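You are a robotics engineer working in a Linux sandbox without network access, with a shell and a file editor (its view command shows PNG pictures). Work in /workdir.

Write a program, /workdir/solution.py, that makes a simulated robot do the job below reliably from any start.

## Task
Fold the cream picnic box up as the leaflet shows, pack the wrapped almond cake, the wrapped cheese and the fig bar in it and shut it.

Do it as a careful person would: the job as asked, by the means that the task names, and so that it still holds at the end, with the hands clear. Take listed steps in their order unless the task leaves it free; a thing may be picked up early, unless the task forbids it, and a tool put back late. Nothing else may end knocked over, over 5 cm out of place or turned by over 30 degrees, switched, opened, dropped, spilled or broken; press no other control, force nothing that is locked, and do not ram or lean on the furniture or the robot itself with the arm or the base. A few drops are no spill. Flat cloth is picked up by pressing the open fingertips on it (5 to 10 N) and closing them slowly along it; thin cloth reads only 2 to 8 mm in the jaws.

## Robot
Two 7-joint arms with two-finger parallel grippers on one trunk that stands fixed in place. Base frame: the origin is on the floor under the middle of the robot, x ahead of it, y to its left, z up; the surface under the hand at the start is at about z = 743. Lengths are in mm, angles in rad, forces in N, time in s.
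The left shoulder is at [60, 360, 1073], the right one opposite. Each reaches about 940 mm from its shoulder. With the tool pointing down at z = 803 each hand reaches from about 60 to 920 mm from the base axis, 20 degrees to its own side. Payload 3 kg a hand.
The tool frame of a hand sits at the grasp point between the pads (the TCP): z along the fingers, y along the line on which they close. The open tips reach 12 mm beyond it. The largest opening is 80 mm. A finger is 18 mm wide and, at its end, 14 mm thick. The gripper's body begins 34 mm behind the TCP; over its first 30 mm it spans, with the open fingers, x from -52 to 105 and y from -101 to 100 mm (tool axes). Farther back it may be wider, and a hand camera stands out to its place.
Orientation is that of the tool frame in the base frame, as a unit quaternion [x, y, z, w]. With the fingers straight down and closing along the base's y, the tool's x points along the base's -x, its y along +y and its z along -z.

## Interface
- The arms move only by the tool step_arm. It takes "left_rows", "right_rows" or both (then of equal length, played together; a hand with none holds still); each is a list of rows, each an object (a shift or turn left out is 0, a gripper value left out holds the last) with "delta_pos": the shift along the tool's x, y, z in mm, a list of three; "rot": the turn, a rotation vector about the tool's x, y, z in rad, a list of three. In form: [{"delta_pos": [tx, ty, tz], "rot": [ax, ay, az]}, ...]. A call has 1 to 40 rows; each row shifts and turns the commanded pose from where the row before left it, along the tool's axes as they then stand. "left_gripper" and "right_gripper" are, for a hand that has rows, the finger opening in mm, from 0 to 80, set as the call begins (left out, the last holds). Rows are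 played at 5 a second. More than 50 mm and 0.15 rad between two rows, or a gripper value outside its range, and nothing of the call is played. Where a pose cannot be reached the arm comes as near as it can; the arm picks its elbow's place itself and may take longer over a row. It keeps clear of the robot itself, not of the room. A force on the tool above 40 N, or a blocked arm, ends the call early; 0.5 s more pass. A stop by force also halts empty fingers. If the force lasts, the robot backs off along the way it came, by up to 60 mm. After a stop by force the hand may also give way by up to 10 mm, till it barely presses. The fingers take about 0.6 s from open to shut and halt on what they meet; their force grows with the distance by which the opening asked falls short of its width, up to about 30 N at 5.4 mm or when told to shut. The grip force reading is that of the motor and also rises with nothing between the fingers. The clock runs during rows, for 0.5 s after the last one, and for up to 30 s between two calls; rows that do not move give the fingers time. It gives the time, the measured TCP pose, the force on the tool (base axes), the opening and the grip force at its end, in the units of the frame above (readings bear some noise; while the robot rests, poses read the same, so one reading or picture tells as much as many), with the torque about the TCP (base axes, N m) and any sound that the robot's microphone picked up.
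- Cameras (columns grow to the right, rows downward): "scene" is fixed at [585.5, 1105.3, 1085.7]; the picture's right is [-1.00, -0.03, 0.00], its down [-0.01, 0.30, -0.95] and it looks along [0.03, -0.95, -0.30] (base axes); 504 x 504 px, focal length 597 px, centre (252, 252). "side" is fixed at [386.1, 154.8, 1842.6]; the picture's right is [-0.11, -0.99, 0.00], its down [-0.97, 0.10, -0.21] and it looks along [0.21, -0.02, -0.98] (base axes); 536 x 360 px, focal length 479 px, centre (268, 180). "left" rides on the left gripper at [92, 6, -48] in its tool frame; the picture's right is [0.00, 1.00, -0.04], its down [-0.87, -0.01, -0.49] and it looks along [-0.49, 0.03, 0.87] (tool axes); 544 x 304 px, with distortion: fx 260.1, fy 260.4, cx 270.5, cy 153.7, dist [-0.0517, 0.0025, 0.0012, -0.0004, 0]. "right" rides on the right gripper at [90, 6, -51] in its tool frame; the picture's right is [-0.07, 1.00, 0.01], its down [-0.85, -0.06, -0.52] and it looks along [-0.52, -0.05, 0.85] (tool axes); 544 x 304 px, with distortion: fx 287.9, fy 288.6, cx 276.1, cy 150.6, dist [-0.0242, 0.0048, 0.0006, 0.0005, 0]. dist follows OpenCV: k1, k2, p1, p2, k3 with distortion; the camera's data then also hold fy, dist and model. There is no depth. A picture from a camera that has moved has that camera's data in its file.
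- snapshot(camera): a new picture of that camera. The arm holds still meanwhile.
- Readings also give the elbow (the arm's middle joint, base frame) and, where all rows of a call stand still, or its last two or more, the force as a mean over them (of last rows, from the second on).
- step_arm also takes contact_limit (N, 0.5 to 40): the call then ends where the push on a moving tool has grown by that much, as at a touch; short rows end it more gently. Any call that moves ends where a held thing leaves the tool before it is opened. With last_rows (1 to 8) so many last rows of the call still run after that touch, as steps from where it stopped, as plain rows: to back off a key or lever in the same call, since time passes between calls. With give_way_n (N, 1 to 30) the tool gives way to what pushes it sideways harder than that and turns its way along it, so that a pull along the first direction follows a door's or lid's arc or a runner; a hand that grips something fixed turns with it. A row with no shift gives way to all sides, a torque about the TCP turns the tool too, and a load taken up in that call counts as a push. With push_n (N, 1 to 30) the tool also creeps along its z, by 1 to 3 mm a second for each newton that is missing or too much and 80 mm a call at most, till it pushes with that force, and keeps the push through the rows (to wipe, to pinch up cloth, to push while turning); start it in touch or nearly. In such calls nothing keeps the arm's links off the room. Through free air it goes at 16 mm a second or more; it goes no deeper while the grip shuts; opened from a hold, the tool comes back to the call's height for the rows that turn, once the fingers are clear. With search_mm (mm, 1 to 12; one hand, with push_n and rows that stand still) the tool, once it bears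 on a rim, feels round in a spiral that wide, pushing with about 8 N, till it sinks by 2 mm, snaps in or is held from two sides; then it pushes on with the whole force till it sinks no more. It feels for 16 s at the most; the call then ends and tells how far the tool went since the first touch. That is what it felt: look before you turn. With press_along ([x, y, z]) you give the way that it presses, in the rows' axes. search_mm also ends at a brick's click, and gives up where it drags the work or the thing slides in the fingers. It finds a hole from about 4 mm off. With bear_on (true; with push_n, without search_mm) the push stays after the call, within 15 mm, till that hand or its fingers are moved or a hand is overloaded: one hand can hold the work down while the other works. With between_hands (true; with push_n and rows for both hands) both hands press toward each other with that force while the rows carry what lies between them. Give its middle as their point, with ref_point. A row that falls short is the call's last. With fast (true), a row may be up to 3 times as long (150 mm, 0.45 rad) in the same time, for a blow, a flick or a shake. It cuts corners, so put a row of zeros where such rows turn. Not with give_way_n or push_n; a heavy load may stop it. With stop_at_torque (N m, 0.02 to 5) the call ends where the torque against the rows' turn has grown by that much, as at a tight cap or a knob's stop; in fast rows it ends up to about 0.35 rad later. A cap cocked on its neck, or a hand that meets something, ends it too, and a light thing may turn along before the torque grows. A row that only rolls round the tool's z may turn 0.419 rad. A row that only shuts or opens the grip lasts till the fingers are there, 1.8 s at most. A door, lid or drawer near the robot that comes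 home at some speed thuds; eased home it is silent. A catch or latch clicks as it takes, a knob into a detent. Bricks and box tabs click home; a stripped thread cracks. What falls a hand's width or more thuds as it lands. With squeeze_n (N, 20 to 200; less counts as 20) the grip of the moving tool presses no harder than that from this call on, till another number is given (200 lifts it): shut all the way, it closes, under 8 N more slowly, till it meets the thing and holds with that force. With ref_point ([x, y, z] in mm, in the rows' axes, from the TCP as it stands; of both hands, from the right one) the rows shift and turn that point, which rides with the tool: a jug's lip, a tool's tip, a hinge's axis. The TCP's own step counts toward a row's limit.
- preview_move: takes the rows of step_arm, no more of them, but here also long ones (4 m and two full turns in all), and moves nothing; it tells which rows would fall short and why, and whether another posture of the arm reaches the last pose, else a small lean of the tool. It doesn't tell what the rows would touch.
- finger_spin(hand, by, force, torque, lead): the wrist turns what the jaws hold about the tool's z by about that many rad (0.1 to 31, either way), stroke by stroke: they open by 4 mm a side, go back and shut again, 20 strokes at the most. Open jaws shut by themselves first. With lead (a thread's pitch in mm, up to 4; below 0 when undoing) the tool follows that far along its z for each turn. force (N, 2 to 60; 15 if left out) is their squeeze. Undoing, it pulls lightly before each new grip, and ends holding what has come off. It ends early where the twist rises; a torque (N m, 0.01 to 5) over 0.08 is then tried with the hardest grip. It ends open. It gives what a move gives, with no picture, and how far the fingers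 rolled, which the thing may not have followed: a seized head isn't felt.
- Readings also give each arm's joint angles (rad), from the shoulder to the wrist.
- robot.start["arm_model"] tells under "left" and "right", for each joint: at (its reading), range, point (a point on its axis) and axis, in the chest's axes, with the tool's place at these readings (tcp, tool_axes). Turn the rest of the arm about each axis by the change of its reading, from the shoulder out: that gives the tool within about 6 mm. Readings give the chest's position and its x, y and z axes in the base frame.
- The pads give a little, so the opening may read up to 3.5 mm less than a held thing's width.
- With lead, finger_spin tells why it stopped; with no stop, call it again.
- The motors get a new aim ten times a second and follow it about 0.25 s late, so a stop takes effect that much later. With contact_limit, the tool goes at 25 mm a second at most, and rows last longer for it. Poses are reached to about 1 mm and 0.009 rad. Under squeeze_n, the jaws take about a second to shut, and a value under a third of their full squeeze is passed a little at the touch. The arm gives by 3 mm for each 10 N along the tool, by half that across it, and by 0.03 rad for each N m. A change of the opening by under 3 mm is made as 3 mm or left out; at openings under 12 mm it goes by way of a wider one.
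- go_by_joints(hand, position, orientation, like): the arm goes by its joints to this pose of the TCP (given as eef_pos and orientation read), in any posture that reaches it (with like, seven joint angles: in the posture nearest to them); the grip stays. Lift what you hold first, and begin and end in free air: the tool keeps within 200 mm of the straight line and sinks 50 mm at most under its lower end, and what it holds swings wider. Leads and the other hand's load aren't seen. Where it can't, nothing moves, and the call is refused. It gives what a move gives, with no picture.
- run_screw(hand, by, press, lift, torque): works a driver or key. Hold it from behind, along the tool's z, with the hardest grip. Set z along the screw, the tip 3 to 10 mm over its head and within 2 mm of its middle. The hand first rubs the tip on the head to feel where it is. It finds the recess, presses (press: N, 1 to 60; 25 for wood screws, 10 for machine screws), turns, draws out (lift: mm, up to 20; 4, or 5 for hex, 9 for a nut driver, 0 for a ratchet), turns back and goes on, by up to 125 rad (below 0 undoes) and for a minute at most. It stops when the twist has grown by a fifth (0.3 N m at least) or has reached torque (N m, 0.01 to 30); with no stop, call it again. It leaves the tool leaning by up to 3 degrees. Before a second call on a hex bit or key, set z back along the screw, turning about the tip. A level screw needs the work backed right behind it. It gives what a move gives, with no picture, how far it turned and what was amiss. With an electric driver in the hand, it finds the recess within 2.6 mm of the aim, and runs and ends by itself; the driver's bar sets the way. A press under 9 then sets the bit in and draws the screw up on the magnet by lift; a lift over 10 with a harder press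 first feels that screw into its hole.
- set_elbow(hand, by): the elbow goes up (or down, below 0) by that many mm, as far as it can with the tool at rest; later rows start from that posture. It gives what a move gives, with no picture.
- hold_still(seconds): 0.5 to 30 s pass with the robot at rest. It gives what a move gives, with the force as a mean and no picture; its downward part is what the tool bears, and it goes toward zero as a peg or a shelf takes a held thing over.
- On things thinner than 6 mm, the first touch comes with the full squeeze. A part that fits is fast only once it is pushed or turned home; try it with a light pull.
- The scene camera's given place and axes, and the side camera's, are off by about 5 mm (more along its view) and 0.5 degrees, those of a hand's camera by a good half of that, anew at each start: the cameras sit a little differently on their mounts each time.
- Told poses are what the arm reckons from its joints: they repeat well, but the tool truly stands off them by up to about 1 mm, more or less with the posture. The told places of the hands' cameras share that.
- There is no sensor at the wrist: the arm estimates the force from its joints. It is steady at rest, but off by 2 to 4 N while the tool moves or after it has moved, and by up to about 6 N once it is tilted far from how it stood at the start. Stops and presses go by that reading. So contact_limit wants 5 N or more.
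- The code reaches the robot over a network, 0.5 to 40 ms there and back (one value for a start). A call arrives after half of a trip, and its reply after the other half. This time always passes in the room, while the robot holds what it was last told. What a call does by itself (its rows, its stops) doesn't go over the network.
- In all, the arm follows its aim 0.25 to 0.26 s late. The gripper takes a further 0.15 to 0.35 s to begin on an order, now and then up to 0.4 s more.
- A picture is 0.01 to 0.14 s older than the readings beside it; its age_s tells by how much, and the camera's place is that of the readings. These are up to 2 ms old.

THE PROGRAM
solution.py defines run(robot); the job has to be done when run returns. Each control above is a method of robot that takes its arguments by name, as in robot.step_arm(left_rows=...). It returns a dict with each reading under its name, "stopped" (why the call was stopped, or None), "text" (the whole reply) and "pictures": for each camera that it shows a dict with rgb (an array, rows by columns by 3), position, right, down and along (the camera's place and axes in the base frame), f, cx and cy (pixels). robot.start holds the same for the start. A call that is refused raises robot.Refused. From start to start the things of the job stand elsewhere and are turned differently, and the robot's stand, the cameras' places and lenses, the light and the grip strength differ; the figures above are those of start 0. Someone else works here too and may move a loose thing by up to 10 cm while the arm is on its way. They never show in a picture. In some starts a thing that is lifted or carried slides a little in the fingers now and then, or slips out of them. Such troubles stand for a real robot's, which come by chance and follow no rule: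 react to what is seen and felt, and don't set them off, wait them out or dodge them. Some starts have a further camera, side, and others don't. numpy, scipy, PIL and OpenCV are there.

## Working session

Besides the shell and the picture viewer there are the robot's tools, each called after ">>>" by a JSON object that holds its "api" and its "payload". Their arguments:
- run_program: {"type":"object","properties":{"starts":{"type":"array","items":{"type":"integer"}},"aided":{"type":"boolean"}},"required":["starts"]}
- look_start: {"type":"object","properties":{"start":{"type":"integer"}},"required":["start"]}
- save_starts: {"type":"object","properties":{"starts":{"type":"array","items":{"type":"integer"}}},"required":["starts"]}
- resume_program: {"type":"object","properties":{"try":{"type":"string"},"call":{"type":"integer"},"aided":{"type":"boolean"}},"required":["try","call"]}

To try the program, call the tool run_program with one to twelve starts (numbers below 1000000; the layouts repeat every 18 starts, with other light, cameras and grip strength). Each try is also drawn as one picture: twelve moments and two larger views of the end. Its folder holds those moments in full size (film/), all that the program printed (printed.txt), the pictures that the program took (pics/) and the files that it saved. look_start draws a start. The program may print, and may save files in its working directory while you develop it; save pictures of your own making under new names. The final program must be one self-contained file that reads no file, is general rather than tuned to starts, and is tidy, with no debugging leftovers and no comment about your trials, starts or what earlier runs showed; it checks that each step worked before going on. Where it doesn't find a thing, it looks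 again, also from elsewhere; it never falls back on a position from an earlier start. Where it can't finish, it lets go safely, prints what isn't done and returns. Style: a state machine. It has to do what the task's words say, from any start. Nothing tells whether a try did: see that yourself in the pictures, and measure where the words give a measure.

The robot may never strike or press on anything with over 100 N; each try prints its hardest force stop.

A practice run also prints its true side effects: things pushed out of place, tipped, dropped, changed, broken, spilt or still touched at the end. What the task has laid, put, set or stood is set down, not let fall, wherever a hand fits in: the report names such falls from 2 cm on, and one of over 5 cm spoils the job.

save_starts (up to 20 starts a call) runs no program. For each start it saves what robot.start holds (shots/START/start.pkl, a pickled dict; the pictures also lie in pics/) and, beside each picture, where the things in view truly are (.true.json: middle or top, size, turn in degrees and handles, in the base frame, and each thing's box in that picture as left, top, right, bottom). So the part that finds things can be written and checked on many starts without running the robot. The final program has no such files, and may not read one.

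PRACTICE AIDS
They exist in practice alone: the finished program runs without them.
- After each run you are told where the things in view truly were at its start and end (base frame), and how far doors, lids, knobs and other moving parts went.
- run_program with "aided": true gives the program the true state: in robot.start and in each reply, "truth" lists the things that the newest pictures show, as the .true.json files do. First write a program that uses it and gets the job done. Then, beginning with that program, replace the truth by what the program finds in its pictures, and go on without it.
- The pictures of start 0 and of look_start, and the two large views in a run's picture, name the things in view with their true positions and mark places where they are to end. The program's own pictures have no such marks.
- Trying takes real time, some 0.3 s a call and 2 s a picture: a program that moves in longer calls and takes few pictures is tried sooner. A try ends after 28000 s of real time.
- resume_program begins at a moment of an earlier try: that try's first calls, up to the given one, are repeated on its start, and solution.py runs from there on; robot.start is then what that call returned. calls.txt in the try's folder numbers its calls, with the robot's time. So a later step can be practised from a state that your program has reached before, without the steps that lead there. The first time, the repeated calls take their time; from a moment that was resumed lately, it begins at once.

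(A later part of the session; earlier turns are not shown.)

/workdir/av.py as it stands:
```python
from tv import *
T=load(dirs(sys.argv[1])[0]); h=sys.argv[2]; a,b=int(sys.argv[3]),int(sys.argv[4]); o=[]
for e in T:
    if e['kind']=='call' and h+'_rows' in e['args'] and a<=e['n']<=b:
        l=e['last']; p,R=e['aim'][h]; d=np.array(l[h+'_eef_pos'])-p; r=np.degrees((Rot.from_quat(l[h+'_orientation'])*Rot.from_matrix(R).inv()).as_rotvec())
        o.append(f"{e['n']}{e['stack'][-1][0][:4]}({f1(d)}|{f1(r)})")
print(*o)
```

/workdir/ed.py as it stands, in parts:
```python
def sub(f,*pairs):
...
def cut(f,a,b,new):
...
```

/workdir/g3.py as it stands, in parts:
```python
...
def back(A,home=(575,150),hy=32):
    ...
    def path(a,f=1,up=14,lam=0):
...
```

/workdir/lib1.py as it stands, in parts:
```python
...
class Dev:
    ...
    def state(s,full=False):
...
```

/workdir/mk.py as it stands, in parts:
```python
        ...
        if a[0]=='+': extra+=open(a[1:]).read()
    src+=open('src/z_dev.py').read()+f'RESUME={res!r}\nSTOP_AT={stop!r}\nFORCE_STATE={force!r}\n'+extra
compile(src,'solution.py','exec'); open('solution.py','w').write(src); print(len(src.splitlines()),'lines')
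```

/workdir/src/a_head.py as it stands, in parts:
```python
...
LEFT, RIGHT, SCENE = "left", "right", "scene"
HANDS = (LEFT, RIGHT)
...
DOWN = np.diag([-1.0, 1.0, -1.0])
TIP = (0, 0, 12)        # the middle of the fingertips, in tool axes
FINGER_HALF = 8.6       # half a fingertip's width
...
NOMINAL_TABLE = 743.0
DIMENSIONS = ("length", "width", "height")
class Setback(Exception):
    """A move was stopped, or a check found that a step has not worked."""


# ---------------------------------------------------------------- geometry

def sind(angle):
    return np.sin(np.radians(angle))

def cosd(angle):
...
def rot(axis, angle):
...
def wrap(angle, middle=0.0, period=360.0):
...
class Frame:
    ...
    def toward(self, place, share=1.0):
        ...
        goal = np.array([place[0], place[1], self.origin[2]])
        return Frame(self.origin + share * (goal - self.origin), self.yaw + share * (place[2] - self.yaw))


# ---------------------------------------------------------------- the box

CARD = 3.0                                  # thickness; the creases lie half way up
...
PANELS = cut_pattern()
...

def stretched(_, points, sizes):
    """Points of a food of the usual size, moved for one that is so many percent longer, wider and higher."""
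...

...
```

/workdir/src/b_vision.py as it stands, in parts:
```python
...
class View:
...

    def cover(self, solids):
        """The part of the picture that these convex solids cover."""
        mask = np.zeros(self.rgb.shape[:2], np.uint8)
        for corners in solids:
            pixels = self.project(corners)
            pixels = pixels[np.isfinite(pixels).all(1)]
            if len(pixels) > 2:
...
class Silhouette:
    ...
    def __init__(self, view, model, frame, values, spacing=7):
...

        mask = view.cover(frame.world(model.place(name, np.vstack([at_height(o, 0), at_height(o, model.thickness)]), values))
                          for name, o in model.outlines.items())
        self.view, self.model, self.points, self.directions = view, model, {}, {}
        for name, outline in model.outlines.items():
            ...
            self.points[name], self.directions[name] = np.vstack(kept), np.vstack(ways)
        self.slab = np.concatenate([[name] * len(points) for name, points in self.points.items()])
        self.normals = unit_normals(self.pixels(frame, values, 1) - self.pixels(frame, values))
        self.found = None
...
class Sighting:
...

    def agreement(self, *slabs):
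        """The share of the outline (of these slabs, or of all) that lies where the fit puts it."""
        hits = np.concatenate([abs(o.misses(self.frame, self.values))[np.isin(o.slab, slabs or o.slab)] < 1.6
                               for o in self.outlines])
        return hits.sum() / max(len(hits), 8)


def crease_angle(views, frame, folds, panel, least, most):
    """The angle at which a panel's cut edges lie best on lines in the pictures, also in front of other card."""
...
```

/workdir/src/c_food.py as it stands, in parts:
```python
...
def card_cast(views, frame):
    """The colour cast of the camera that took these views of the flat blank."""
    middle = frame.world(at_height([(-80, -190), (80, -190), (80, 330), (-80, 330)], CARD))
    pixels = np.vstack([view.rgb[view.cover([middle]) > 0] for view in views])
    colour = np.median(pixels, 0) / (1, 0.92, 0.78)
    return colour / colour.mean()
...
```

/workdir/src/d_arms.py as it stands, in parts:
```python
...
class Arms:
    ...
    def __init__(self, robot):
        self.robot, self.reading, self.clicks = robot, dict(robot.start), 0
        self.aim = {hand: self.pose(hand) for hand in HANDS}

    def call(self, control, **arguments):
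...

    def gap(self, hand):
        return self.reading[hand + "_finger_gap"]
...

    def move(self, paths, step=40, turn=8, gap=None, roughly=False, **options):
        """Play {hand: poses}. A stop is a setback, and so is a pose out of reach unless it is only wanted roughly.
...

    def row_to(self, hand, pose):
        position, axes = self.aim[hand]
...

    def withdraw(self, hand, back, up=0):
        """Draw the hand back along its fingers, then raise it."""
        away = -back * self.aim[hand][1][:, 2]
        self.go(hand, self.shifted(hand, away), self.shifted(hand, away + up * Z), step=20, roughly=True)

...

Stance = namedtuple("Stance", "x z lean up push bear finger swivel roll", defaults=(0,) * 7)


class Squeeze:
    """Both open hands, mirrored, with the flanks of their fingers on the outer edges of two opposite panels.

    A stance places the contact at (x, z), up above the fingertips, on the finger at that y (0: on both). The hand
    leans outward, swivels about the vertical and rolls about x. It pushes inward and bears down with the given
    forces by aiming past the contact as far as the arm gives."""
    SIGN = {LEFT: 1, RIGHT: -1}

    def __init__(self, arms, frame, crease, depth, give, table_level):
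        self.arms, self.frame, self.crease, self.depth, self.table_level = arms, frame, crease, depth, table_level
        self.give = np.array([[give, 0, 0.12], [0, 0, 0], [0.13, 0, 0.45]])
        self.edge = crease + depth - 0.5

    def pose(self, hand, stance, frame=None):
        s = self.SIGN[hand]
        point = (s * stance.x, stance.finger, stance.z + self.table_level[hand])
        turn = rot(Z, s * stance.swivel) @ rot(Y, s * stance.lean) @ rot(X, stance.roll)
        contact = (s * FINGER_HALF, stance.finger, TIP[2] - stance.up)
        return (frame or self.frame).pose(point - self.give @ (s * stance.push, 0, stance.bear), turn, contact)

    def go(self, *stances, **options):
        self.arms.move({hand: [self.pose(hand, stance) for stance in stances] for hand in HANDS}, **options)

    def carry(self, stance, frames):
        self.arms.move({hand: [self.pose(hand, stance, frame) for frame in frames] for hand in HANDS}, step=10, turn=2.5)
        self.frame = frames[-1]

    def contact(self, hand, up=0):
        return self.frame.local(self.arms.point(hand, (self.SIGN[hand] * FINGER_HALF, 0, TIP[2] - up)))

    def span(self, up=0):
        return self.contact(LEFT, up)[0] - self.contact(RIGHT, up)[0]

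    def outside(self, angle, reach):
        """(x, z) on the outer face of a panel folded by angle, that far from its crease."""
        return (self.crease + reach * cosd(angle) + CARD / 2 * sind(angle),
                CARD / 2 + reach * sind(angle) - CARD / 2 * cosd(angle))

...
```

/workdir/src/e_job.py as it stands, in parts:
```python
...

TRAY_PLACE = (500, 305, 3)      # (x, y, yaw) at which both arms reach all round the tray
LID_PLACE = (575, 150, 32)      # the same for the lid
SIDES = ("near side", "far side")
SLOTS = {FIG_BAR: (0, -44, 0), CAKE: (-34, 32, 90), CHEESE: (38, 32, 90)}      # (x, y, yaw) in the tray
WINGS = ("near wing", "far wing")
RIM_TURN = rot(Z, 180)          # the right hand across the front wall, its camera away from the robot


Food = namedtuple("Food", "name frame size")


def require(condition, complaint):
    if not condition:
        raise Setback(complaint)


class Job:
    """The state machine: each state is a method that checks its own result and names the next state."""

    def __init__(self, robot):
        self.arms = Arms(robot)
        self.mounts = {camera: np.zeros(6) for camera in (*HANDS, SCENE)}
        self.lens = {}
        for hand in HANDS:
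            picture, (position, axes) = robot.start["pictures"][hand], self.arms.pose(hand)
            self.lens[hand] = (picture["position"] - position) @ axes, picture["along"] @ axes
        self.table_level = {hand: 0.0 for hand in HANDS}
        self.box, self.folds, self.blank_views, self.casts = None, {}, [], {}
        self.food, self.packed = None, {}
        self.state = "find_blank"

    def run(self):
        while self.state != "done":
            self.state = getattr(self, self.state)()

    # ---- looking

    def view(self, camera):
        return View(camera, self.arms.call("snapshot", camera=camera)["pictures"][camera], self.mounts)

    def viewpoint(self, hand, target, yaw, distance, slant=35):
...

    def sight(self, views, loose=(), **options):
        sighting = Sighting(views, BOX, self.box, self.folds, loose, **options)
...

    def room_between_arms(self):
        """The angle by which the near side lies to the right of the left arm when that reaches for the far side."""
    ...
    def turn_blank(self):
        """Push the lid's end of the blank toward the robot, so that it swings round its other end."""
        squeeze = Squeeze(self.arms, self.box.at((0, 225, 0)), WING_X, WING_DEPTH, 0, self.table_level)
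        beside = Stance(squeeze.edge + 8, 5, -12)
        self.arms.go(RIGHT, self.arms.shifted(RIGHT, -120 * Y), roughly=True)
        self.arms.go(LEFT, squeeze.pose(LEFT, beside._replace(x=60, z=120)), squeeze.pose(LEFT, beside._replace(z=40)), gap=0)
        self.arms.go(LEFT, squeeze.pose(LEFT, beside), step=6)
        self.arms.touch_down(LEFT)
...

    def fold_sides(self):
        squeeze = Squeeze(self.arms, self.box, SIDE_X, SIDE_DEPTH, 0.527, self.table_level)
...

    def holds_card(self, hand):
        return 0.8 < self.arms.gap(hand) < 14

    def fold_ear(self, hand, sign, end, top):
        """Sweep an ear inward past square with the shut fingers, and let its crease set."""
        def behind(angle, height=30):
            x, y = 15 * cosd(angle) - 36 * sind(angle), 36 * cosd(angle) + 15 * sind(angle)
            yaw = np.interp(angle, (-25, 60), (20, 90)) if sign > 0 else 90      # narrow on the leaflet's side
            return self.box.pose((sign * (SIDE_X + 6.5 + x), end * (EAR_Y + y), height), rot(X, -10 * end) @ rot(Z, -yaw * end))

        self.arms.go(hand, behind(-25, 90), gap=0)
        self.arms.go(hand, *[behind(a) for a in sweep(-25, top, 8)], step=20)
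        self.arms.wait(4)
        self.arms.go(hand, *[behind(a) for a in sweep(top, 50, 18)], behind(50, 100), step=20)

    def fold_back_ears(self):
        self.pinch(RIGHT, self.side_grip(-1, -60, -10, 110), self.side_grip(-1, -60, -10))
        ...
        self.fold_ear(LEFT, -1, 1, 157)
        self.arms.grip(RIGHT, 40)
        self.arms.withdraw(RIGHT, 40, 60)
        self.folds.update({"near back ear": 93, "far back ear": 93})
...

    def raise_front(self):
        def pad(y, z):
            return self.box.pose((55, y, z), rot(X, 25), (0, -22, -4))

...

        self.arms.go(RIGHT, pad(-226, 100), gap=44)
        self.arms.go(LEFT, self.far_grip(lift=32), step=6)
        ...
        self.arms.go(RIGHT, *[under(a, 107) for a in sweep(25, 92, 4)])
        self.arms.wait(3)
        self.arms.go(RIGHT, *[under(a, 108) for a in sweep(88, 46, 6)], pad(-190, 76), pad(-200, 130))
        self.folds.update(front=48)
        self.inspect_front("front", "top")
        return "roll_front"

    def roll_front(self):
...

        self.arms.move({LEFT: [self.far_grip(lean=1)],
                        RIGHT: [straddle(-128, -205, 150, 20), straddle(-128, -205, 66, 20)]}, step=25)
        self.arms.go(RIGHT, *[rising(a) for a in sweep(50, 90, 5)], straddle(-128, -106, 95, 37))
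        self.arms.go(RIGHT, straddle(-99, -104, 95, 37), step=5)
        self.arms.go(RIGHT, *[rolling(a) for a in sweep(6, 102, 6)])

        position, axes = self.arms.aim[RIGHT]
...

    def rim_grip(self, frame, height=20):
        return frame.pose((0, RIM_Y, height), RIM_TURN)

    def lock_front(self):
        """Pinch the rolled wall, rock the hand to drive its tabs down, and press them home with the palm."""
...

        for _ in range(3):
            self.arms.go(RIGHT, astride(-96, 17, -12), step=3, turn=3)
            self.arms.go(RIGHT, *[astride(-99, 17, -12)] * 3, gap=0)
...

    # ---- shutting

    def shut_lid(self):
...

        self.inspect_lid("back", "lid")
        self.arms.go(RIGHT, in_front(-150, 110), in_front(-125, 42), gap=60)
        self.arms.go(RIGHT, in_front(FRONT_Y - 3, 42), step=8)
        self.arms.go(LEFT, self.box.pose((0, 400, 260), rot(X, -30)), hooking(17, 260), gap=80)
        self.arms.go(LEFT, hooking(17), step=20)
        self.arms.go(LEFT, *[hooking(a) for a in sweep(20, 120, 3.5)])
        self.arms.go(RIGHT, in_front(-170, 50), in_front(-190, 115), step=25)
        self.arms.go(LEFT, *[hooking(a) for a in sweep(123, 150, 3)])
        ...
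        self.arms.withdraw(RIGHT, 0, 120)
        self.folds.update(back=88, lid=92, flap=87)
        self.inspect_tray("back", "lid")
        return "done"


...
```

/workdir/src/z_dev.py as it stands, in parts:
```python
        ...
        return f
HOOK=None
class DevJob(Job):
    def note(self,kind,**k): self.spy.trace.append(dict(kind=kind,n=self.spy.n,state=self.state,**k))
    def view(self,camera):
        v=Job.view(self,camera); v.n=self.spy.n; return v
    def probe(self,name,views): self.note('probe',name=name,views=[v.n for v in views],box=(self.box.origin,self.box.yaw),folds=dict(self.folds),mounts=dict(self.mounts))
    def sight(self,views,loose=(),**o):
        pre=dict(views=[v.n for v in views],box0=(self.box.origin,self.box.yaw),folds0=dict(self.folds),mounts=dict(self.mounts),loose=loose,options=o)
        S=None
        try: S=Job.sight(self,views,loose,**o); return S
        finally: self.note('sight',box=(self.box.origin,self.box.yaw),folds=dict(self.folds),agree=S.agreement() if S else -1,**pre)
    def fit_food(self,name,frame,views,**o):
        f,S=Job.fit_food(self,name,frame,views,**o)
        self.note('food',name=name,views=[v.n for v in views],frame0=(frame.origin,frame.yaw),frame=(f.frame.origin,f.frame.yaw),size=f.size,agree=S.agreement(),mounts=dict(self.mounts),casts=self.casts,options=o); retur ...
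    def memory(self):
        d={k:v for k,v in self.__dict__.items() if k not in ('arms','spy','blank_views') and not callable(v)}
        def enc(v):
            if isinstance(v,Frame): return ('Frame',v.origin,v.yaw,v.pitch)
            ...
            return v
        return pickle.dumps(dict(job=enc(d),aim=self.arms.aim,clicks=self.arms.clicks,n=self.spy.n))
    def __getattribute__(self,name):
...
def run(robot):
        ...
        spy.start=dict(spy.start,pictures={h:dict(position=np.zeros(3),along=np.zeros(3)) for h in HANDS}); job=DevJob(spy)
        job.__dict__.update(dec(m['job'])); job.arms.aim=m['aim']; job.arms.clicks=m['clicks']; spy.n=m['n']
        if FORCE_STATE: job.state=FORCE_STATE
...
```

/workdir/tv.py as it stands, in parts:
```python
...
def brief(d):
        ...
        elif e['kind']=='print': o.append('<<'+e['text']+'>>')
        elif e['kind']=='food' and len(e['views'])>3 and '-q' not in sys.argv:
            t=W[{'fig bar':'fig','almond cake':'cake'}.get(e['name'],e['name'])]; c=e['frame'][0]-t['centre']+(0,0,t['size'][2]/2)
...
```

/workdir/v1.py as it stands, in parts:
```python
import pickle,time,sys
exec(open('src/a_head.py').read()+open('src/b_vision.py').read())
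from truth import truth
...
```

```bash
cd /workdir && cat > jv.py <<'E'
from tv import *
for d in sum([dirs(a) for a in sys.argv[1:]],[]):
    T=load(d); o=[]
    for h in('left','right'):
        C=[e for e in T if e['kind']=='call' and h+'_rows' in e['args']]; was=False
        for e in C:
            q=e['last'][h+'_joint angles']; bad=abs(q[0])>1.0 or abs(q[2])>1.7
            if bad!=was: o.append(f"{h[0]}{e['n']}{e['stack'][0][0]}({f1(q[:3])})@{f0(e['last'][h+'_eef_pos'])}" if bad else f"-{e['n']}")
            was=bad
    print(d[5:],*o)
E
python3 jv.py 55 56 58
```

```text
055_start9 r24fold_sides(1.0,1.0,0.1)@368,297,756 -27 r28fold_sides(1.0,1.0,0.1)@396,300,785 -33 r84roll_front(1.1,0.9,0.1)@405,214,818 -86 r147fold_wings(1.1,1.0,0.1)@374,324,763 -150
055_start11 r22fold_sides(1.0,1.0,0.1)@368,297,762 -24 r26fold_sides(1.0,1.0,0.1)@396,300,792 -31 r82roll_front(1.0,0.9,0.2)@406,212,824 -83
055_start16 l145fold_back(-1.7,-0.7,2.1)@458,336,948 -147 r31fold_sides(1.0,0.9,0.1)@403,255,776 -51 r102roll_front(1.1,0.9,0.1)@408,215,822 -104 r165fold_wings(1.1,0.9,0.1)@373,320,767 -168 r229find_food(-1.1,0.5,1.2)@569,-290,891 -231
056_start1 r22fold_sides(1.0,1.0,0.1)@368,297,768 -24 r26fold_sides(1.0,1.0,0.1)@396,300,798 -31 r82roll_front(1.1,0.9,0.1)@408,213,829 -84 r142fold_wings(1.0,0.9,0.1)@374,317,774 -144 r260find_food(-1.4,0.2,1.8)@523,-175,1061
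056_start2 l122fold_back(-1.7,-0.7,2.0)@458,338,954 -124 r22fold_sides(1.0,1.0,0.1)@368,298,765 -24 r26fold_sides(1.0,1.0,0.1)@397,300,793 -31 r82roll_front(1.0,0.9,0.2)@405,217,827 -84 r142fold_wings(1.1,1.0,0.1)@372,323,768 -144 r229find_food(-1.1,0.7,1.4)@535,-215,901 -231 r266find_food(-1.3,0.2,1.8)@527,-140,1066 -268
056_start3 r27fold_sides(1.1,1.0,-0.0)@441,301,778 -29
056_start4
056_start5 r21fold_sides(1.0,1.0,0.2)@368,297,758 -23 r25fold_sides(1.0,1.0,0.1)@397,300,787 -30
056_start6 r23fold_sides(1.0,1.0,0.1)@369,297,762 -25 r27fold_sides(1.0,1.0,0.1)@397,299,790 -32 r83roll_front(1.1,0.9,0.2)@406,218,825 -85 r143fold_wings(1.0,0.9,0.1)@372,319,768 -145 r281find_food(-1.4,0.3,1.9)@531,-187,1064 -283
056_start7 l120fold_back(-1.0,-0.1,1.3)@539,204,1015 -122 r22fold_sides(1.0,1.0,0.1)@369,298,760 -24 r26fold_sides(1.0,1.0,0.1)@398,300,789 -31 r82roll_front(1.1,0.9,0.1)@416,218,821 -84 r142fold_wings(1.1,1.0,0.1)@373,325,766 -145 r257find_food(-1.0,-0.2,1.3)@516,-175,1055 -259
056_start11 l122fold_back(-1.7,-0.7,2.0)@457,336,951 -124 r22fold_sides(1.0,1.0,0.1)@368,297,762 -24 r26fold_sides(1.0,1.0,0.1)@396,300,792 -31 r82roll_front(1.0,0.9,0.2)@408,213,825 -83 r142fold_wings(1.0,0.9,0.1)@374,318,769 -144
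058_start111 l112fold_back(-1.2,0.2,0.1)@338,530,896 -122 r22fold_sides(1.0,1.0,0.2)@343,297,757 -24 r26fold_sides(1.0,0.9,0.1)@371,299,785 -31 r82roll_front(1.0,0.9,0.2)@384,216,820 -84 r142fold_wings(1.0,1.0,0.2)@370,322,765 -144 r160find_food(-1.2,0.4,1.3)@518,-249,892 -164 r207find_food(-1.3,0.3,1.8)@521,-160,1058 -215 r259find_food(-1.1,0.3,1.4)@478,-185,892 -263
058_start112 r20fold_sides(1.0,1.0,0.1)@348,298,753 -22 r24fold_sides(1.0,1.0,0.1)@374,299,779 -29
058_start113 r23fold_sides(1.0,1.0,0.1)@344,297,758 -25 r27fold_sides(1.0,0.9,0.1)@371,300,785 -32 r83roll_front(1.0,0.9,0.2)@376,219,819 -85 r143fold_wings(1.0,1.0,0.2)@370,322,764 -145 r161find_food(-1.0,0.0,1.1)@496,-336,889 -167
058_start116 l113fold_back(-1.2,0.3,0.1)@336,530,889 -123 r22fold_sides(1.2,1.0,-0.0)@346,289,750 -32 r36fold_back_ears(1.0,0.6,0.1)@372,234,853 -48 r83roll_front(1.2,0.8,0.0)@371,212,813 -85
058_start121 r21fold_sides(1.1,1.0,0.1)@345,298,756 -30
058_start125 l112fold_back(-1.2,0.2,0.1)@338,532,900 -122 r22fold_sides(1.1,1.0,0.1)@344,297,760 -31 r82roll_front(1.1,0.9,0.2)@388,216,825 -84 r142fold_wings(1.1,1.0,0.1)@372,321,767 -145
```

```bash
cd /workdir && cp -r src src_058 && cat > t.py <<'E'
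from ed import *
import re
# ---------------- head
sub('a_head.py','''    """A move was stopped, or a check found that a step has not worked."""
''','''    """A move was stopped, or a check found that a step has not worked."""


def require(condition, complaint):
    if not condition:
        raise Setback(complaint)
''','''def stretched(''','''def carried_by(panel):
    """A panel and all those that hang on it."""
    return [panel] + [name for child, (parent, *_) in PANELS.items() if parent == panel for name in carried_by(child)]


def stretched(''','''self.yaw + share * (place[2] - self.yaw))
''','''self.yaw + share * (place[2] - self.yaw))

    def near(self, place):
        return np.linalg.norm(self.origin[:2] - place[:2]) < 25 and abs(self.yaw - place[2]) < 6
''')
# ---------------- vision
sub('b_vision.py','''    def cover(self, solids):
        """The part of the picture that these convex solids cover."""
        mask = np.zeros(self.rgb.shape[:2], np.uint8)
        for corners in solids:
            pixels = self.project(corners)
''','''    def cover(self, model, frame, values):
        """The part of the picture that a model covers."""
        mask = np.zeros(self.rgb.shape[:2], np.uint8)
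        for slab, outline in model.outlines.items():
            corners = np.vstack([at_height(outline, 0), at_height(outline, model.thickness)])
            pixels = self.project(frame.world(model.place(slab, corners, values)))
''','''        mask = view.cover(frame.world(model.place(name, np.vstack([at_height(o, 0), at_height(o, model.thickness)]), values))
                          for name, o in model.outlines.items())
''','''        mask = view.cover(model, frame, values)
''','''    def agreement(self, *slabs):
        """The share of the outline (of these slabs, or of all) that lies where the fit puts it."""
        hits = np.concatenate([abs(o.misses(self.frame, self.values))[np.isin(o.slab, slabs or o.slab)] < 1.6
                               for o in self.outlines])
''','''    def agreement(self):
        """The share of the outline that lies where the fit puts it."""
        hits = np.concatenate([abs(o.misses(self.frame, self.values)) < 1.6 for o in self.outlines])
''','''        self.slab = np.concatenate([[name] * len(points) for name, points in self.points.items()])
''','')
cut('b_vision.py','def crease_angle(',None,'''def crease_angle(views, frame, folds, panel):
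    """The angle at which a panel's edges lie best on lines in the pictures, and the box covers most that is card."""
    _, crease, outward, _ = PANELS[panel]
    edges = {}
    for name in carried_by(panel):
        points, directions = along_outline(PANELS[name][3], 4)
        moving = (points - crease) @ outward[:2] > 6
        edges[name] = np.array([at_height(p[moving], CARD / 2) for p in (points, points + directions)])
    likenesses = []
    for view in views:
        mask = view.cover(BOX, frame, folds)
        require(0 < mask.mean() < 1, "the box is out of sight")
        card, table = (np.median(view.warmth[part]) for part in (mask > 0, cv2.dilate(mask, np.ones((41, 41))) > mask))
        likenesses.append(np.clip((view.warmth - table) / max(card - table, 0.05), 0.2, 0.8) - 0.5)

    def score(angle):
        trial, total = {**folds, panel: angle}, 0
        here, ahead = frame.world(np.hstack([folded(name, points, trial) for name, points in edges.items()]))
        for view, likeness in zip(views, likenesses):
            pixels = view.project(here)
            normals = unit_normals(view.project(ahead) - pixels)
            across = pixels + np.multiply.outer(sweep(-3, 3, 1), normals)
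            slope = sum(lookup(view.slopes[i], across) * normals[:, i] for i in (0, 1))
            total += np.minimum(abs(np.nan_to_num(slope)), 0.1).sum()
            total += 0.013 * np.sum(view.cover(BOX, frame, trial) * likeness)
        return total

    return max(sweep(0, 105, 2.5), key=score)
''')
sub('c_food.py','''    middle = frame.world(at_height([(-80, -190), (80, -190), (80, 330), (-80, 330)], CARD))
    pixels = np.vstack([view.rgb[view.cover([middle]) > 0] for view in views])
''','''    pixels = np.vstack([view.rgb[view.cover(BOX, frame, {}) > 0] for view in views])
''')
# ---------------- arms
sub('d_arms.py','''        self.aim = {hand: self.pose(hand) for hand in HANDS}
''','''        self.home = {hand: self.pose(hand) for hand in HANDS}
        self.home_joints = {hand: self.joints(hand) for hand in HANDS}
        self.aim = dict(self.home)
        self.pinching = set()
''','''    def gap(self, hand):''','''    def joints(self, hand):
        return [float(angle) for angle in self.reading[hand + "_joint angles"]]

    def gap(self, hand):''')
cut('d_arms.py','    def move(','    def row_to','''    def move(self, paths, step=40, turn=8, gap=None, free=False):
        """Play {hand: poses}. A stop is a setback, and so is a pose out of reach or card that slips from a pinch.

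        A free move ends clear of everything: it may fall short, and the aim, which drifts, is reckoned anew there."""
        rows, jaws = self.plan(paths, step, turn), {}
        if gap is not None:
            jaws = {hand + "_gripper": float(np.clip(gap, 0, 80)) for hand in paths}
            self.pinching -= set(paths)
        while rows:
            batch = {hand + "_rows": [self.row_to(hand, row[hand]) for row in rows[:40]] for hand in paths}
            reply = self.call("step_arm", **batch, **jaws)
            stopped = reply.get("stopped")
            short = re.search(r"out of reach.*?row (\\d+).*?short by ([\\d.]+) mm and ([\\d.]+) rad", reply["text"])
            played = 40
            if stopped or short:
                self.aim.update({hand: self.pose(hand) for hand in (HANDS if stopped else paths)})
            if stopped:
                require("held thing left" in stopped, stopped)
                played = int(re.search(r"row (\\d+)|$", stopped)[1] or 40)
            elif short:
                require(free or (float(short[2]) <= 8 and float(short[3]) <= 0.06), short[0])
                played = int(short[1])
            require(all(map(self.holds_card, self.pinching)), "the card has slipped out of the fingers")
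            rows = rows[max(played, 1):]
        if free:
            self.aim.update({hand: (self.pose(hand)[0], self.aim[hand][1]) for hand in paths})

''')
sub('d_arms.py','''    def withdraw(self''','''    def holds_card(self, hand):
        return 1 < self.gap(hand) < 14

    def pinch(self, hand):
        self.grip(hand, 0)
        require(self.holds_card(hand), f"the {hand} hand has missed the card")
        self.pinching.add(hand)

    def unwind(self, hand):
        """Bring a shoulder that has swung round back to its usual posture."""
        if abs(self.joints(hand)[0]) > 1.5:
            self.call("go_by_joints", hand=hand, position=self.pose(hand)[0].tolist(), like=self.home_joints[hand],
                      orientation=Rotation.from_matrix(self.aim[hand][1]).as_quat().tolist())
            self.aim[hand] = self.pose(hand)

    def withdraw(self''','step=20, roughly=True)','step=20, free=True)')
cut('d_arms.py','Stance = namedtuple',None,'''Stance = namedtuple("Stance", "x z lean up push bear finger swivel roll", defaults=(0,) * 7)
# Two opposite panels, the left hand's first: their crease and depth, the moment that folds them (N mm), how far the
# arms give across them (mm/N), the angle to push them to, and the angle that they must keep after springing back.
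Pair = namedtuple("Pair", "panels crease depth moment give top enough")
SIDES = Pair(("far side", "near side"), SIDE_X, SIDE_DEPTH, 270, 0.527, 131, 68)
WINGS = Pair(("far wing", "near wing"), WING_X, WING_DEPTH, 220, 0.38, 150, 82)


class Squeeze:
    """Both open hands, mirrored, with the flanks of their fingers on the outer edges of two opposite panels.

    A stance places the contact at (x, z), up above the fingertips, on the finger at that y (0: on both). The hand
    leans outward, swivels about the vertical and rolls about x. It pushes inward and bears down with the given
    forces by aiming past the contact as far as the arm gives. A dict gives each hand a stance of its own."""
    SIGN = {LEFT: 1, RIGHT: -1}

    def __init__(self, arms, frame, pair, table_level):
        self.arms, self.frame, self.pair, self.table_level = arms, frame, pair, table_level
        self.give = np.array([[pair.give, 0, 0.12], [0, 0, 0], [0.13, 0, 0.45]])
        self.edge = pair.crease + pair.depth - 0.5
        self.rest = {}

    def pose(self, hand, stance, frame=None):
        s, stance = self.SIGN[hand], stance[hand] if isinstance(stance, dict) else stance
        point = (s * stance.x, stance.finger, stance.z + self.table_level[hand])
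        turn = rot(Z, s * stance.swivel) @ rot(Y, s * stance.lean) @ rot(X, stance.roll)
        contact = (s * FINGER_HALF, stance.finger, TIP[2] - stance.up)
        return (frame or self.frame).pose(point - self.give @ (s * stance.push, 0, stance.bear), turn, contact)

    def go(self, *stances, **options):
        self.arms.move({hand: [self.pose(hand, stance) for stance in stances] for hand in HANDS}, **options)

    def carry(self, stance, frames):
        self.arms.move({hand: [self.pose(hand, stance, f) for f in frames] for hand in HANDS}, step=10, turn=2.5)
        self.frame = frames[-1]

    def contact(self, hand, up=0):
        return self.frame.local(self.arms.point(hand, (self.SIGN[hand] * FINGER_HALF, 0, TIP[2] - up)))

    def check_hold(self, stance):
        """With nothing between them, the hands close in to their aims."""
        span = self.contact(LEFT, stance.up)[0] - self.contact(RIGHT, stance.up)[0]
        require(span > 2 * stance.x - 1.2 * self.pair.give * stance.push, "the card has slipped from between the hands")

    def outside(self, angle, reach):
        """(x, z) on the outer face of a panel folded by angle, that far from its crease."""
        return (self.pair.crease + reach * cosd(angle) + CARD / 2 * sind(angle),
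                CARD / 2 + reach * sind(angle) - CARD / 2 * cosd(angle))

    def buckling(self, angle, lean, moment, most):
        """The stance that pushes a panel's edge toward its crease hard enough to bend it."""
        x, z = self.outside(angle, self.pair.depth)
        return Stance(x, z, min(lean, 0), 12, min(most, moment / (z - CARD / 2) + 5 * cosd(angle)), 5 * sind(angle))

    def ease(self, first, last):
        """Let the new creases set, then follow the panels as they spring back; gives the last stance."""
        stances = [Stance(*self.outside(angle, self.pair.depth), 0, 12, 2) for angle in sweep(first, last, 3)]
        self.arms.wait(3)
        self.go(*stances)
        return stances[-1]

    def pushing(self, angle, share=1.0, clear=(0, 0)):
        """The stances that push creased panels on: by their edges, and past upright with the tips on their faces.

        The edges lie high on the fingers, so a panel that runs ahead waits at upright for the other. From there on the
        tips also press toward the creases, so that the table keeps the box from sliding. A panel that is folded far
        enough is only backed up at its foot. With clear, the hands stand that far outward and upward."""
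        _, crease, depth, moment, _, _, enough = self.pair
        stances = {}
        for hand, rest in self.rest.items():
            fold = max(angle, rest + 10)
            load = share * min(1, (fold - rest) / 25)
            up = min(depth - 21, self.outside(rest, depth)[1] - 4)
            if rest >= enough:
                stance = Stance(crease + CARD / 2, max(5, depth - 41))
            elif fold < 90:
                push = (moment / depth + 2 * cosd(fold)) / sind(fold)
                stance = Stance(*self.outside(fold, depth), 0, up, load * push, load * 2)
            else:
                across, along = load * moment / (depth - up), load * np.interp(fold, (90, 100), (2, 6))
                stance = Stance(*self.outside(fold, depth - up), np.clip(0.8 * (fold - 93), 0, 20), 0,
                                across * sind(fold) + along * cosd(fold), along * sind(fold) - across * cosd(fold))
            stances[hand] = stance._replace(x=stance.x + clear[0], z=stance.z + clear[1])
        return stances

    def hover(self, folds):
        """Bring the hands over the table beside the two creased panels."""
        self.rest = {hand: folds[panel] for hand, panel in zip(HANDS, self.pair.panels)}
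        for hand in (RIGHT, LEFT):
            stances = [self.pushing(0, clear=(26, height)) for height in (130, 60)]
            self.arms.go(hand, *[self.pose(hand, stance) for stance in stances], gap=70, free=True)

    def nip(self, frames):
        """Take the panels lightly between the hands, and carry them along these frames."""
        self.go(self.pushing(0, clear=(26, -4)), step=10, free=True)
        self.go(self.pushing(0, clear=(6, -4)), self.pushing(0), step=3)
        self.carry(self.pushing(0), frames)

    def overfold(self, end):
        """Push the panels over, let the creases set, and ease back to end."""
        top = self.pair.top
        self.go(*[self.pushing(a) for a in (*sweep(min(self.rest.values()) + 10, 89, 3), 90, 90, 90, 90)])
        self.go(*[self.pushing(a) for a in sweep(92, top, 3)])
        self.arms.wait(4)
        self.go(*[self.pushing(a, max(0, 1 - (top - a) / 35)) for a in sweep(top, end, 8)])
''')
E
python3 t.py && python3 - <<'E'
import os; os.chdir('/workdir')
import sys; sys.path.insert(0,'.')
from ed import *
f='e_job.py'
cut(f,'TRAY_PLACE = (','    def room_between_arms','''TRAY_PLACE = (500, 305, 3)      # (x, y, yaw) at which both arms reach all round the tray
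LID_PLACE = (575, 150, 32)      # the same for the lid
SLOTS = {FIG_BAR: (0, -44, 0), CAKE: (-34, 32, 90), CHEESE: (38, 32, 90)}      # (x, y, yaw) in the tray
BACK_EARS = {"far back ear": 170, "near back ear": 157}         # the angles to push them to
FRONT_EARS = {"near front ear": 125, "far front ear": 125}
RIM_TURN = rot(Z, 180)          # the right hand across the front wall, its camera away from the robot
WING_MIDDLE = 254


class Job:
    """The state machine. Each state is a method that names the next one.

    The find and check states look at how far the job has come and choose the step that is due. The others do that
    step and hand back to them. After a setback the hands let go, and the box is looked for again."""

    def __init__(self, robot):
        self.arms = Arms(robot)
        self.mounts = {camera: np.zeros(6) for camera in (*HANDS, SCENE)}
        self.lens = {}
        for hand in HANDS:
            picture, (position, axes) = robot.start["pictures"][hand], self.arms.pose(hand)
            self.lens[hand] = (picture["position"] - position) @ axes, picture["along"] @ axes
        self.table_level = {hand: 0.0 for hand in HANDS}
        self.box, self.folds, self.blank_views, self.casts = Frame((570, 190, NOMINAL_TABLE), 0), {}, [], {}
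        self.locked = self.folded_up = self.carrying = False
        self.food, self.food_views, self.packed = None, [], []
        self.state = "find_blank"

    def run(self):
        visits = Counter()
        while self.state != "done":
            step = self.state, len(self.packed)
            visits[step] += 1
            if visits[step] > (12 if self.state.startswith(("find", "check", "recover")) else 4):
                self.state = "give_up"
            try:
                self.state = getattr(self, self.state)()
            except Setback as setback:
                print(f"{self.state}: {setback}")
                self.state = "recover"

    # ---- setbacks

    def let_go(self):
        """Put back what is carried, and draw both hands clear; one that steadies the box goes last."""
        if self.carrying:
            self.carrying = False
            self.arms.go(RIGHT, self.arms.shifted(RIGHT, 70 * Z), self.food_grip(75), step=20, free=True)
            self.set_down(self.food_grip(8))
        for hand in sorted(HANDS, key=lambda hand: hand in self.arms.pinching):
            if self.arms.gap(hand) < 14:
                self.arms.grip(hand, 30)
            height = self.arms.point(hand)[2] - self.box.origin[2]
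            if height < 170:
                self.arms.withdraw(hand, 40, 150 - height)
        for hand in (RIGHT, LEFT):
            self.arms.go(hand, self.arms.home[hand], free=True)

    def recover(self):
        self.let_go()
        if not self.folds:
            return "find_blank"
        self.box_has_moved()
        return "check_lid" if self.locked else "check_tray"

    def give_up(self):
        undone = [] if self.folded_up else ["folding the box"]
        undone += [f"packing the {name}" for name in SLOTS if name not in self.packed] + ["shutting the lid"]
        print("Not done:", ", ".join(undone))
        try:
            self.let_go()
        except Setback as setback:
            print(f"The hands may not be clear: {setback}")
        return "done"

    # ---- looking

    def view(self, camera):
        return View(camera, self.arms.call("snapshot", camera=camera)["pictures"][camera], self.mounts)

    def look(self, targets, distance, slant):
        """Views for {hand: (point, yaw)}: its camera looks at the point from that distance, slant off the vertical."""
        paths = {}
        for hand, (point, yaw) in targets.items():
            place, along = self.lens[hand]
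            axes = rot(Z, yaw) @ rot(Y, np.degrees(np.arccos(along[2])) - slant) @ DOWN
            paths[hand] = [(point - axes @ (place + distance * along), axes)]
        self.arms.move(paths, gap=80, free=True)
        for hand in targets:
            self.arms.unwind(hand)
        return [self.view(hand) for hand in targets]

    def survey(self, left, right, slant=43):
        """Views from all cameras; each hand looks at (a point of the box, from that yaw)."""
        targets = {hand: (self.box.world(point), yaw) for hand, (point, yaw) in zip(HANDS, (left, right))}
        return self.look(targets, 330, slant) + [self.view(SCENE)]

    def survey_tray(self):
        return self.survey(((0, 60, 0), self.box.yaw - 90), ((0, -60, 0), self.box.yaw + 90))

    def sight(self, views, loose=(), **options):
        sighting = Sighting(views, BOX, self.box, self.folds, loose, **options)
        require(sighting.agreement() > 0.45, "the box does not look as expected")
        self.box, self.folds = sighting.frame, sighting.values

    def measure(self, views, *panels):
        """Update the box's frame and the angles of these panels."""
        frame = Sighting(views, BOX, self.box, self.folds, reaches=(20, 10, 5)).frame
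        for panel in panels:
            self.folds[panel] = crease_angle(views, frame, self.folds, panel)
        self.box = frame
        self.sight(views, [panel for panel in panels if not panel.endswith("ear")], reaches=(8, 4, 3))

    def short_of(self, panels, angle):
        return [panel for panel in panels if self.folds.get(panel, 0) < angle]

    def box_has_moved(self):
        """Whether the scene camera shows the box elsewhere; if so, its frame follows."""
        scene = self.view(SCENE)
        here = Sighting([scene], BOX, self.box, self.folds, reaches=(2,))
        best = Sighting([scene], BOX, scan_for_box(scene, self.box, self.folds, 180, 40), self.folds)
        moved = best.agreement() > here.agreement() + 0.2
        if moved:
            self.box = best.frame
        return moved

    def check_box_in_place(self):
        require(not self.box_has_moved(), "the box has been moved")

    def pinch(self, hand, approach, grip, gap=40):
        self.arms.go(hand, approach, gap=gap, free=True)
        self.check_box_in_place()
        self.arms.go(hand, grip, step=15)
        self.arms.pinch(hand)

    def release(self, hand):
        self.arms.grip(hand, 40)
        self.arms.withdraw(hand, 40, 60)

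    # ---- the flat blank

    def find_blank(self):
        def candidates():
            yield self.view(SCENE)
            for y in (230, 120):
                yield from self.look({LEFT: (np.array([600, y, NOMINAL_TABLE]), -20)}, 520, 15)

        for view in candidates():
            frame = scan_for_box(view, Frame((570, 190, NOMINAL_TABLE), 0), {}, 240, 88)
            sighting = Sighting([view], BOX, frame, {}, height_doubt=10)
            if sighting.agreement() > 0.55:
                break
        else:
            raise Setback("the flat box is not to be seen")
        self.box = sighting.frame
        views = self.survey(((0, 110, 0), -90), ((0, -20, 0), 90))
        views += self.survey(((0, 200, 0), -15), ((0, -90, 0), 15), slant=30)
        self.mounts.update({camera: np.zeros(6) for camera in self.mounts})
        self.sight(views, height_doubt=10, calibrate=True, reaches=(30, 12, 6, 3))
        require(all(Sighting(part, BOX, self.box, {}, reaches=(2,)).agreement() > 0.6 for part in (views[:3], views[3:])),
                "the views of the flat box disagree")
        self.blank_views = views
        self.casts = {camera: card_cast([v for v in views if v.camera == camera], self.box) for camera in self.mounts}
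        return "crease_sides" if self.room_between_arms() > 5 else "turn_blank"

''')
sub(f,'WING_X, WING_DEPTH, 0, self.table_level)','WINGS, self.table_level)',
'-120 * Y), roughly=True)','-120 * Y), free=True)',
'''        self.arms.go(LEFT, squeeze.pose(LEFT, beside._replace(x=60, z=120)), squeeze.pose(LEFT, beside._replace(z=40)), gap=0)
''','''        self.arms.go(LEFT, *[squeeze.pose(LEFT, beside._replace(x=x, z=z)) for x, z in ((60, 120), (beside.x, 40))], gap=0)
        self.check_box_in_place()
''')
cut(f,'    def fold_sides(','    def raise_front','''    def crease_sides(self):
        """Take the blank by its side edges, carry it to the work place, and squeeze it till both creases buckle."""
        squeeze = Squeeze(self.arms, self.box, SIDES, self.table_level)
        edge = squeeze.edge
        beside = Stance(edge + 6, 4, -2.5)
        self.arms.move({LEFT: [self.box.pose((100, 200, 200))], RIGHT: [self.box.pose((-170, -90, 60))]}, free=True)
        self.arms.go(RIGHT, squeeze.pose(RIGHT, beside._replace(z=20)), step=20)
        self.arms.go(LEFT, self.box.pose((130, 0, 140)), squeeze.pose(LEFT, beside._replace(z=20)), step=25)
        self.check_box_in_place()
        squeeze.go(beside, step=5, free=True)
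        self.arms.touch_down(*HANDS)
        levels = [squeeze.contact(hand)[2] for hand in HANDS]
        self.table_level.update(zip(HANDS, levels - np.mean(levels)))
        squeeze.frame = self.box = self.box.at((0, 0, np.mean(levels)))
        squeeze.go(beside._replace(z=1.8), step=1.5, free=True)
        self.sight(self.blank_views, calibrate=True, reaches=(6, 3))
        squeeze.frame = self.box
        lifted, held = Stance(edge, 6, -2.5, push=7), Stance(edge, 20, -8, up=12, push=9)
        squeeze.go(beside._replace(z=0.5), Stance(edge + 0.5, 0.5, -2.5), lifted._replace(z=1), lifted, step=1.5)
        # The edges walk up the fingers: the blank hangs on one finger of each hand while the other takes hold deeper.
        squeeze.go(Stance(edge, 6, -2.5, push=7, finger=42, swivel=3),
                   Stance(edge, 28, -2.5, push=7, finger=42, swivel=3, roll=15),
                   Stance(edge, 28, -2.5, push=7, finger=42, roll=15),
                   Stance(edge, 20, -2.5, up=14, push=8, finger=-42, swivel=-3, roll=15),
                   Stance(edge, 28, -2.5, up=14, push=8, finger=-42, swivel=-3, roll=-7),
                   Stance(edge, 28, -2.5, up=14, push=8, finger=-42, roll=-7),
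                   held, step=4, turn=2.3)
        squeeze.check_hold(held)
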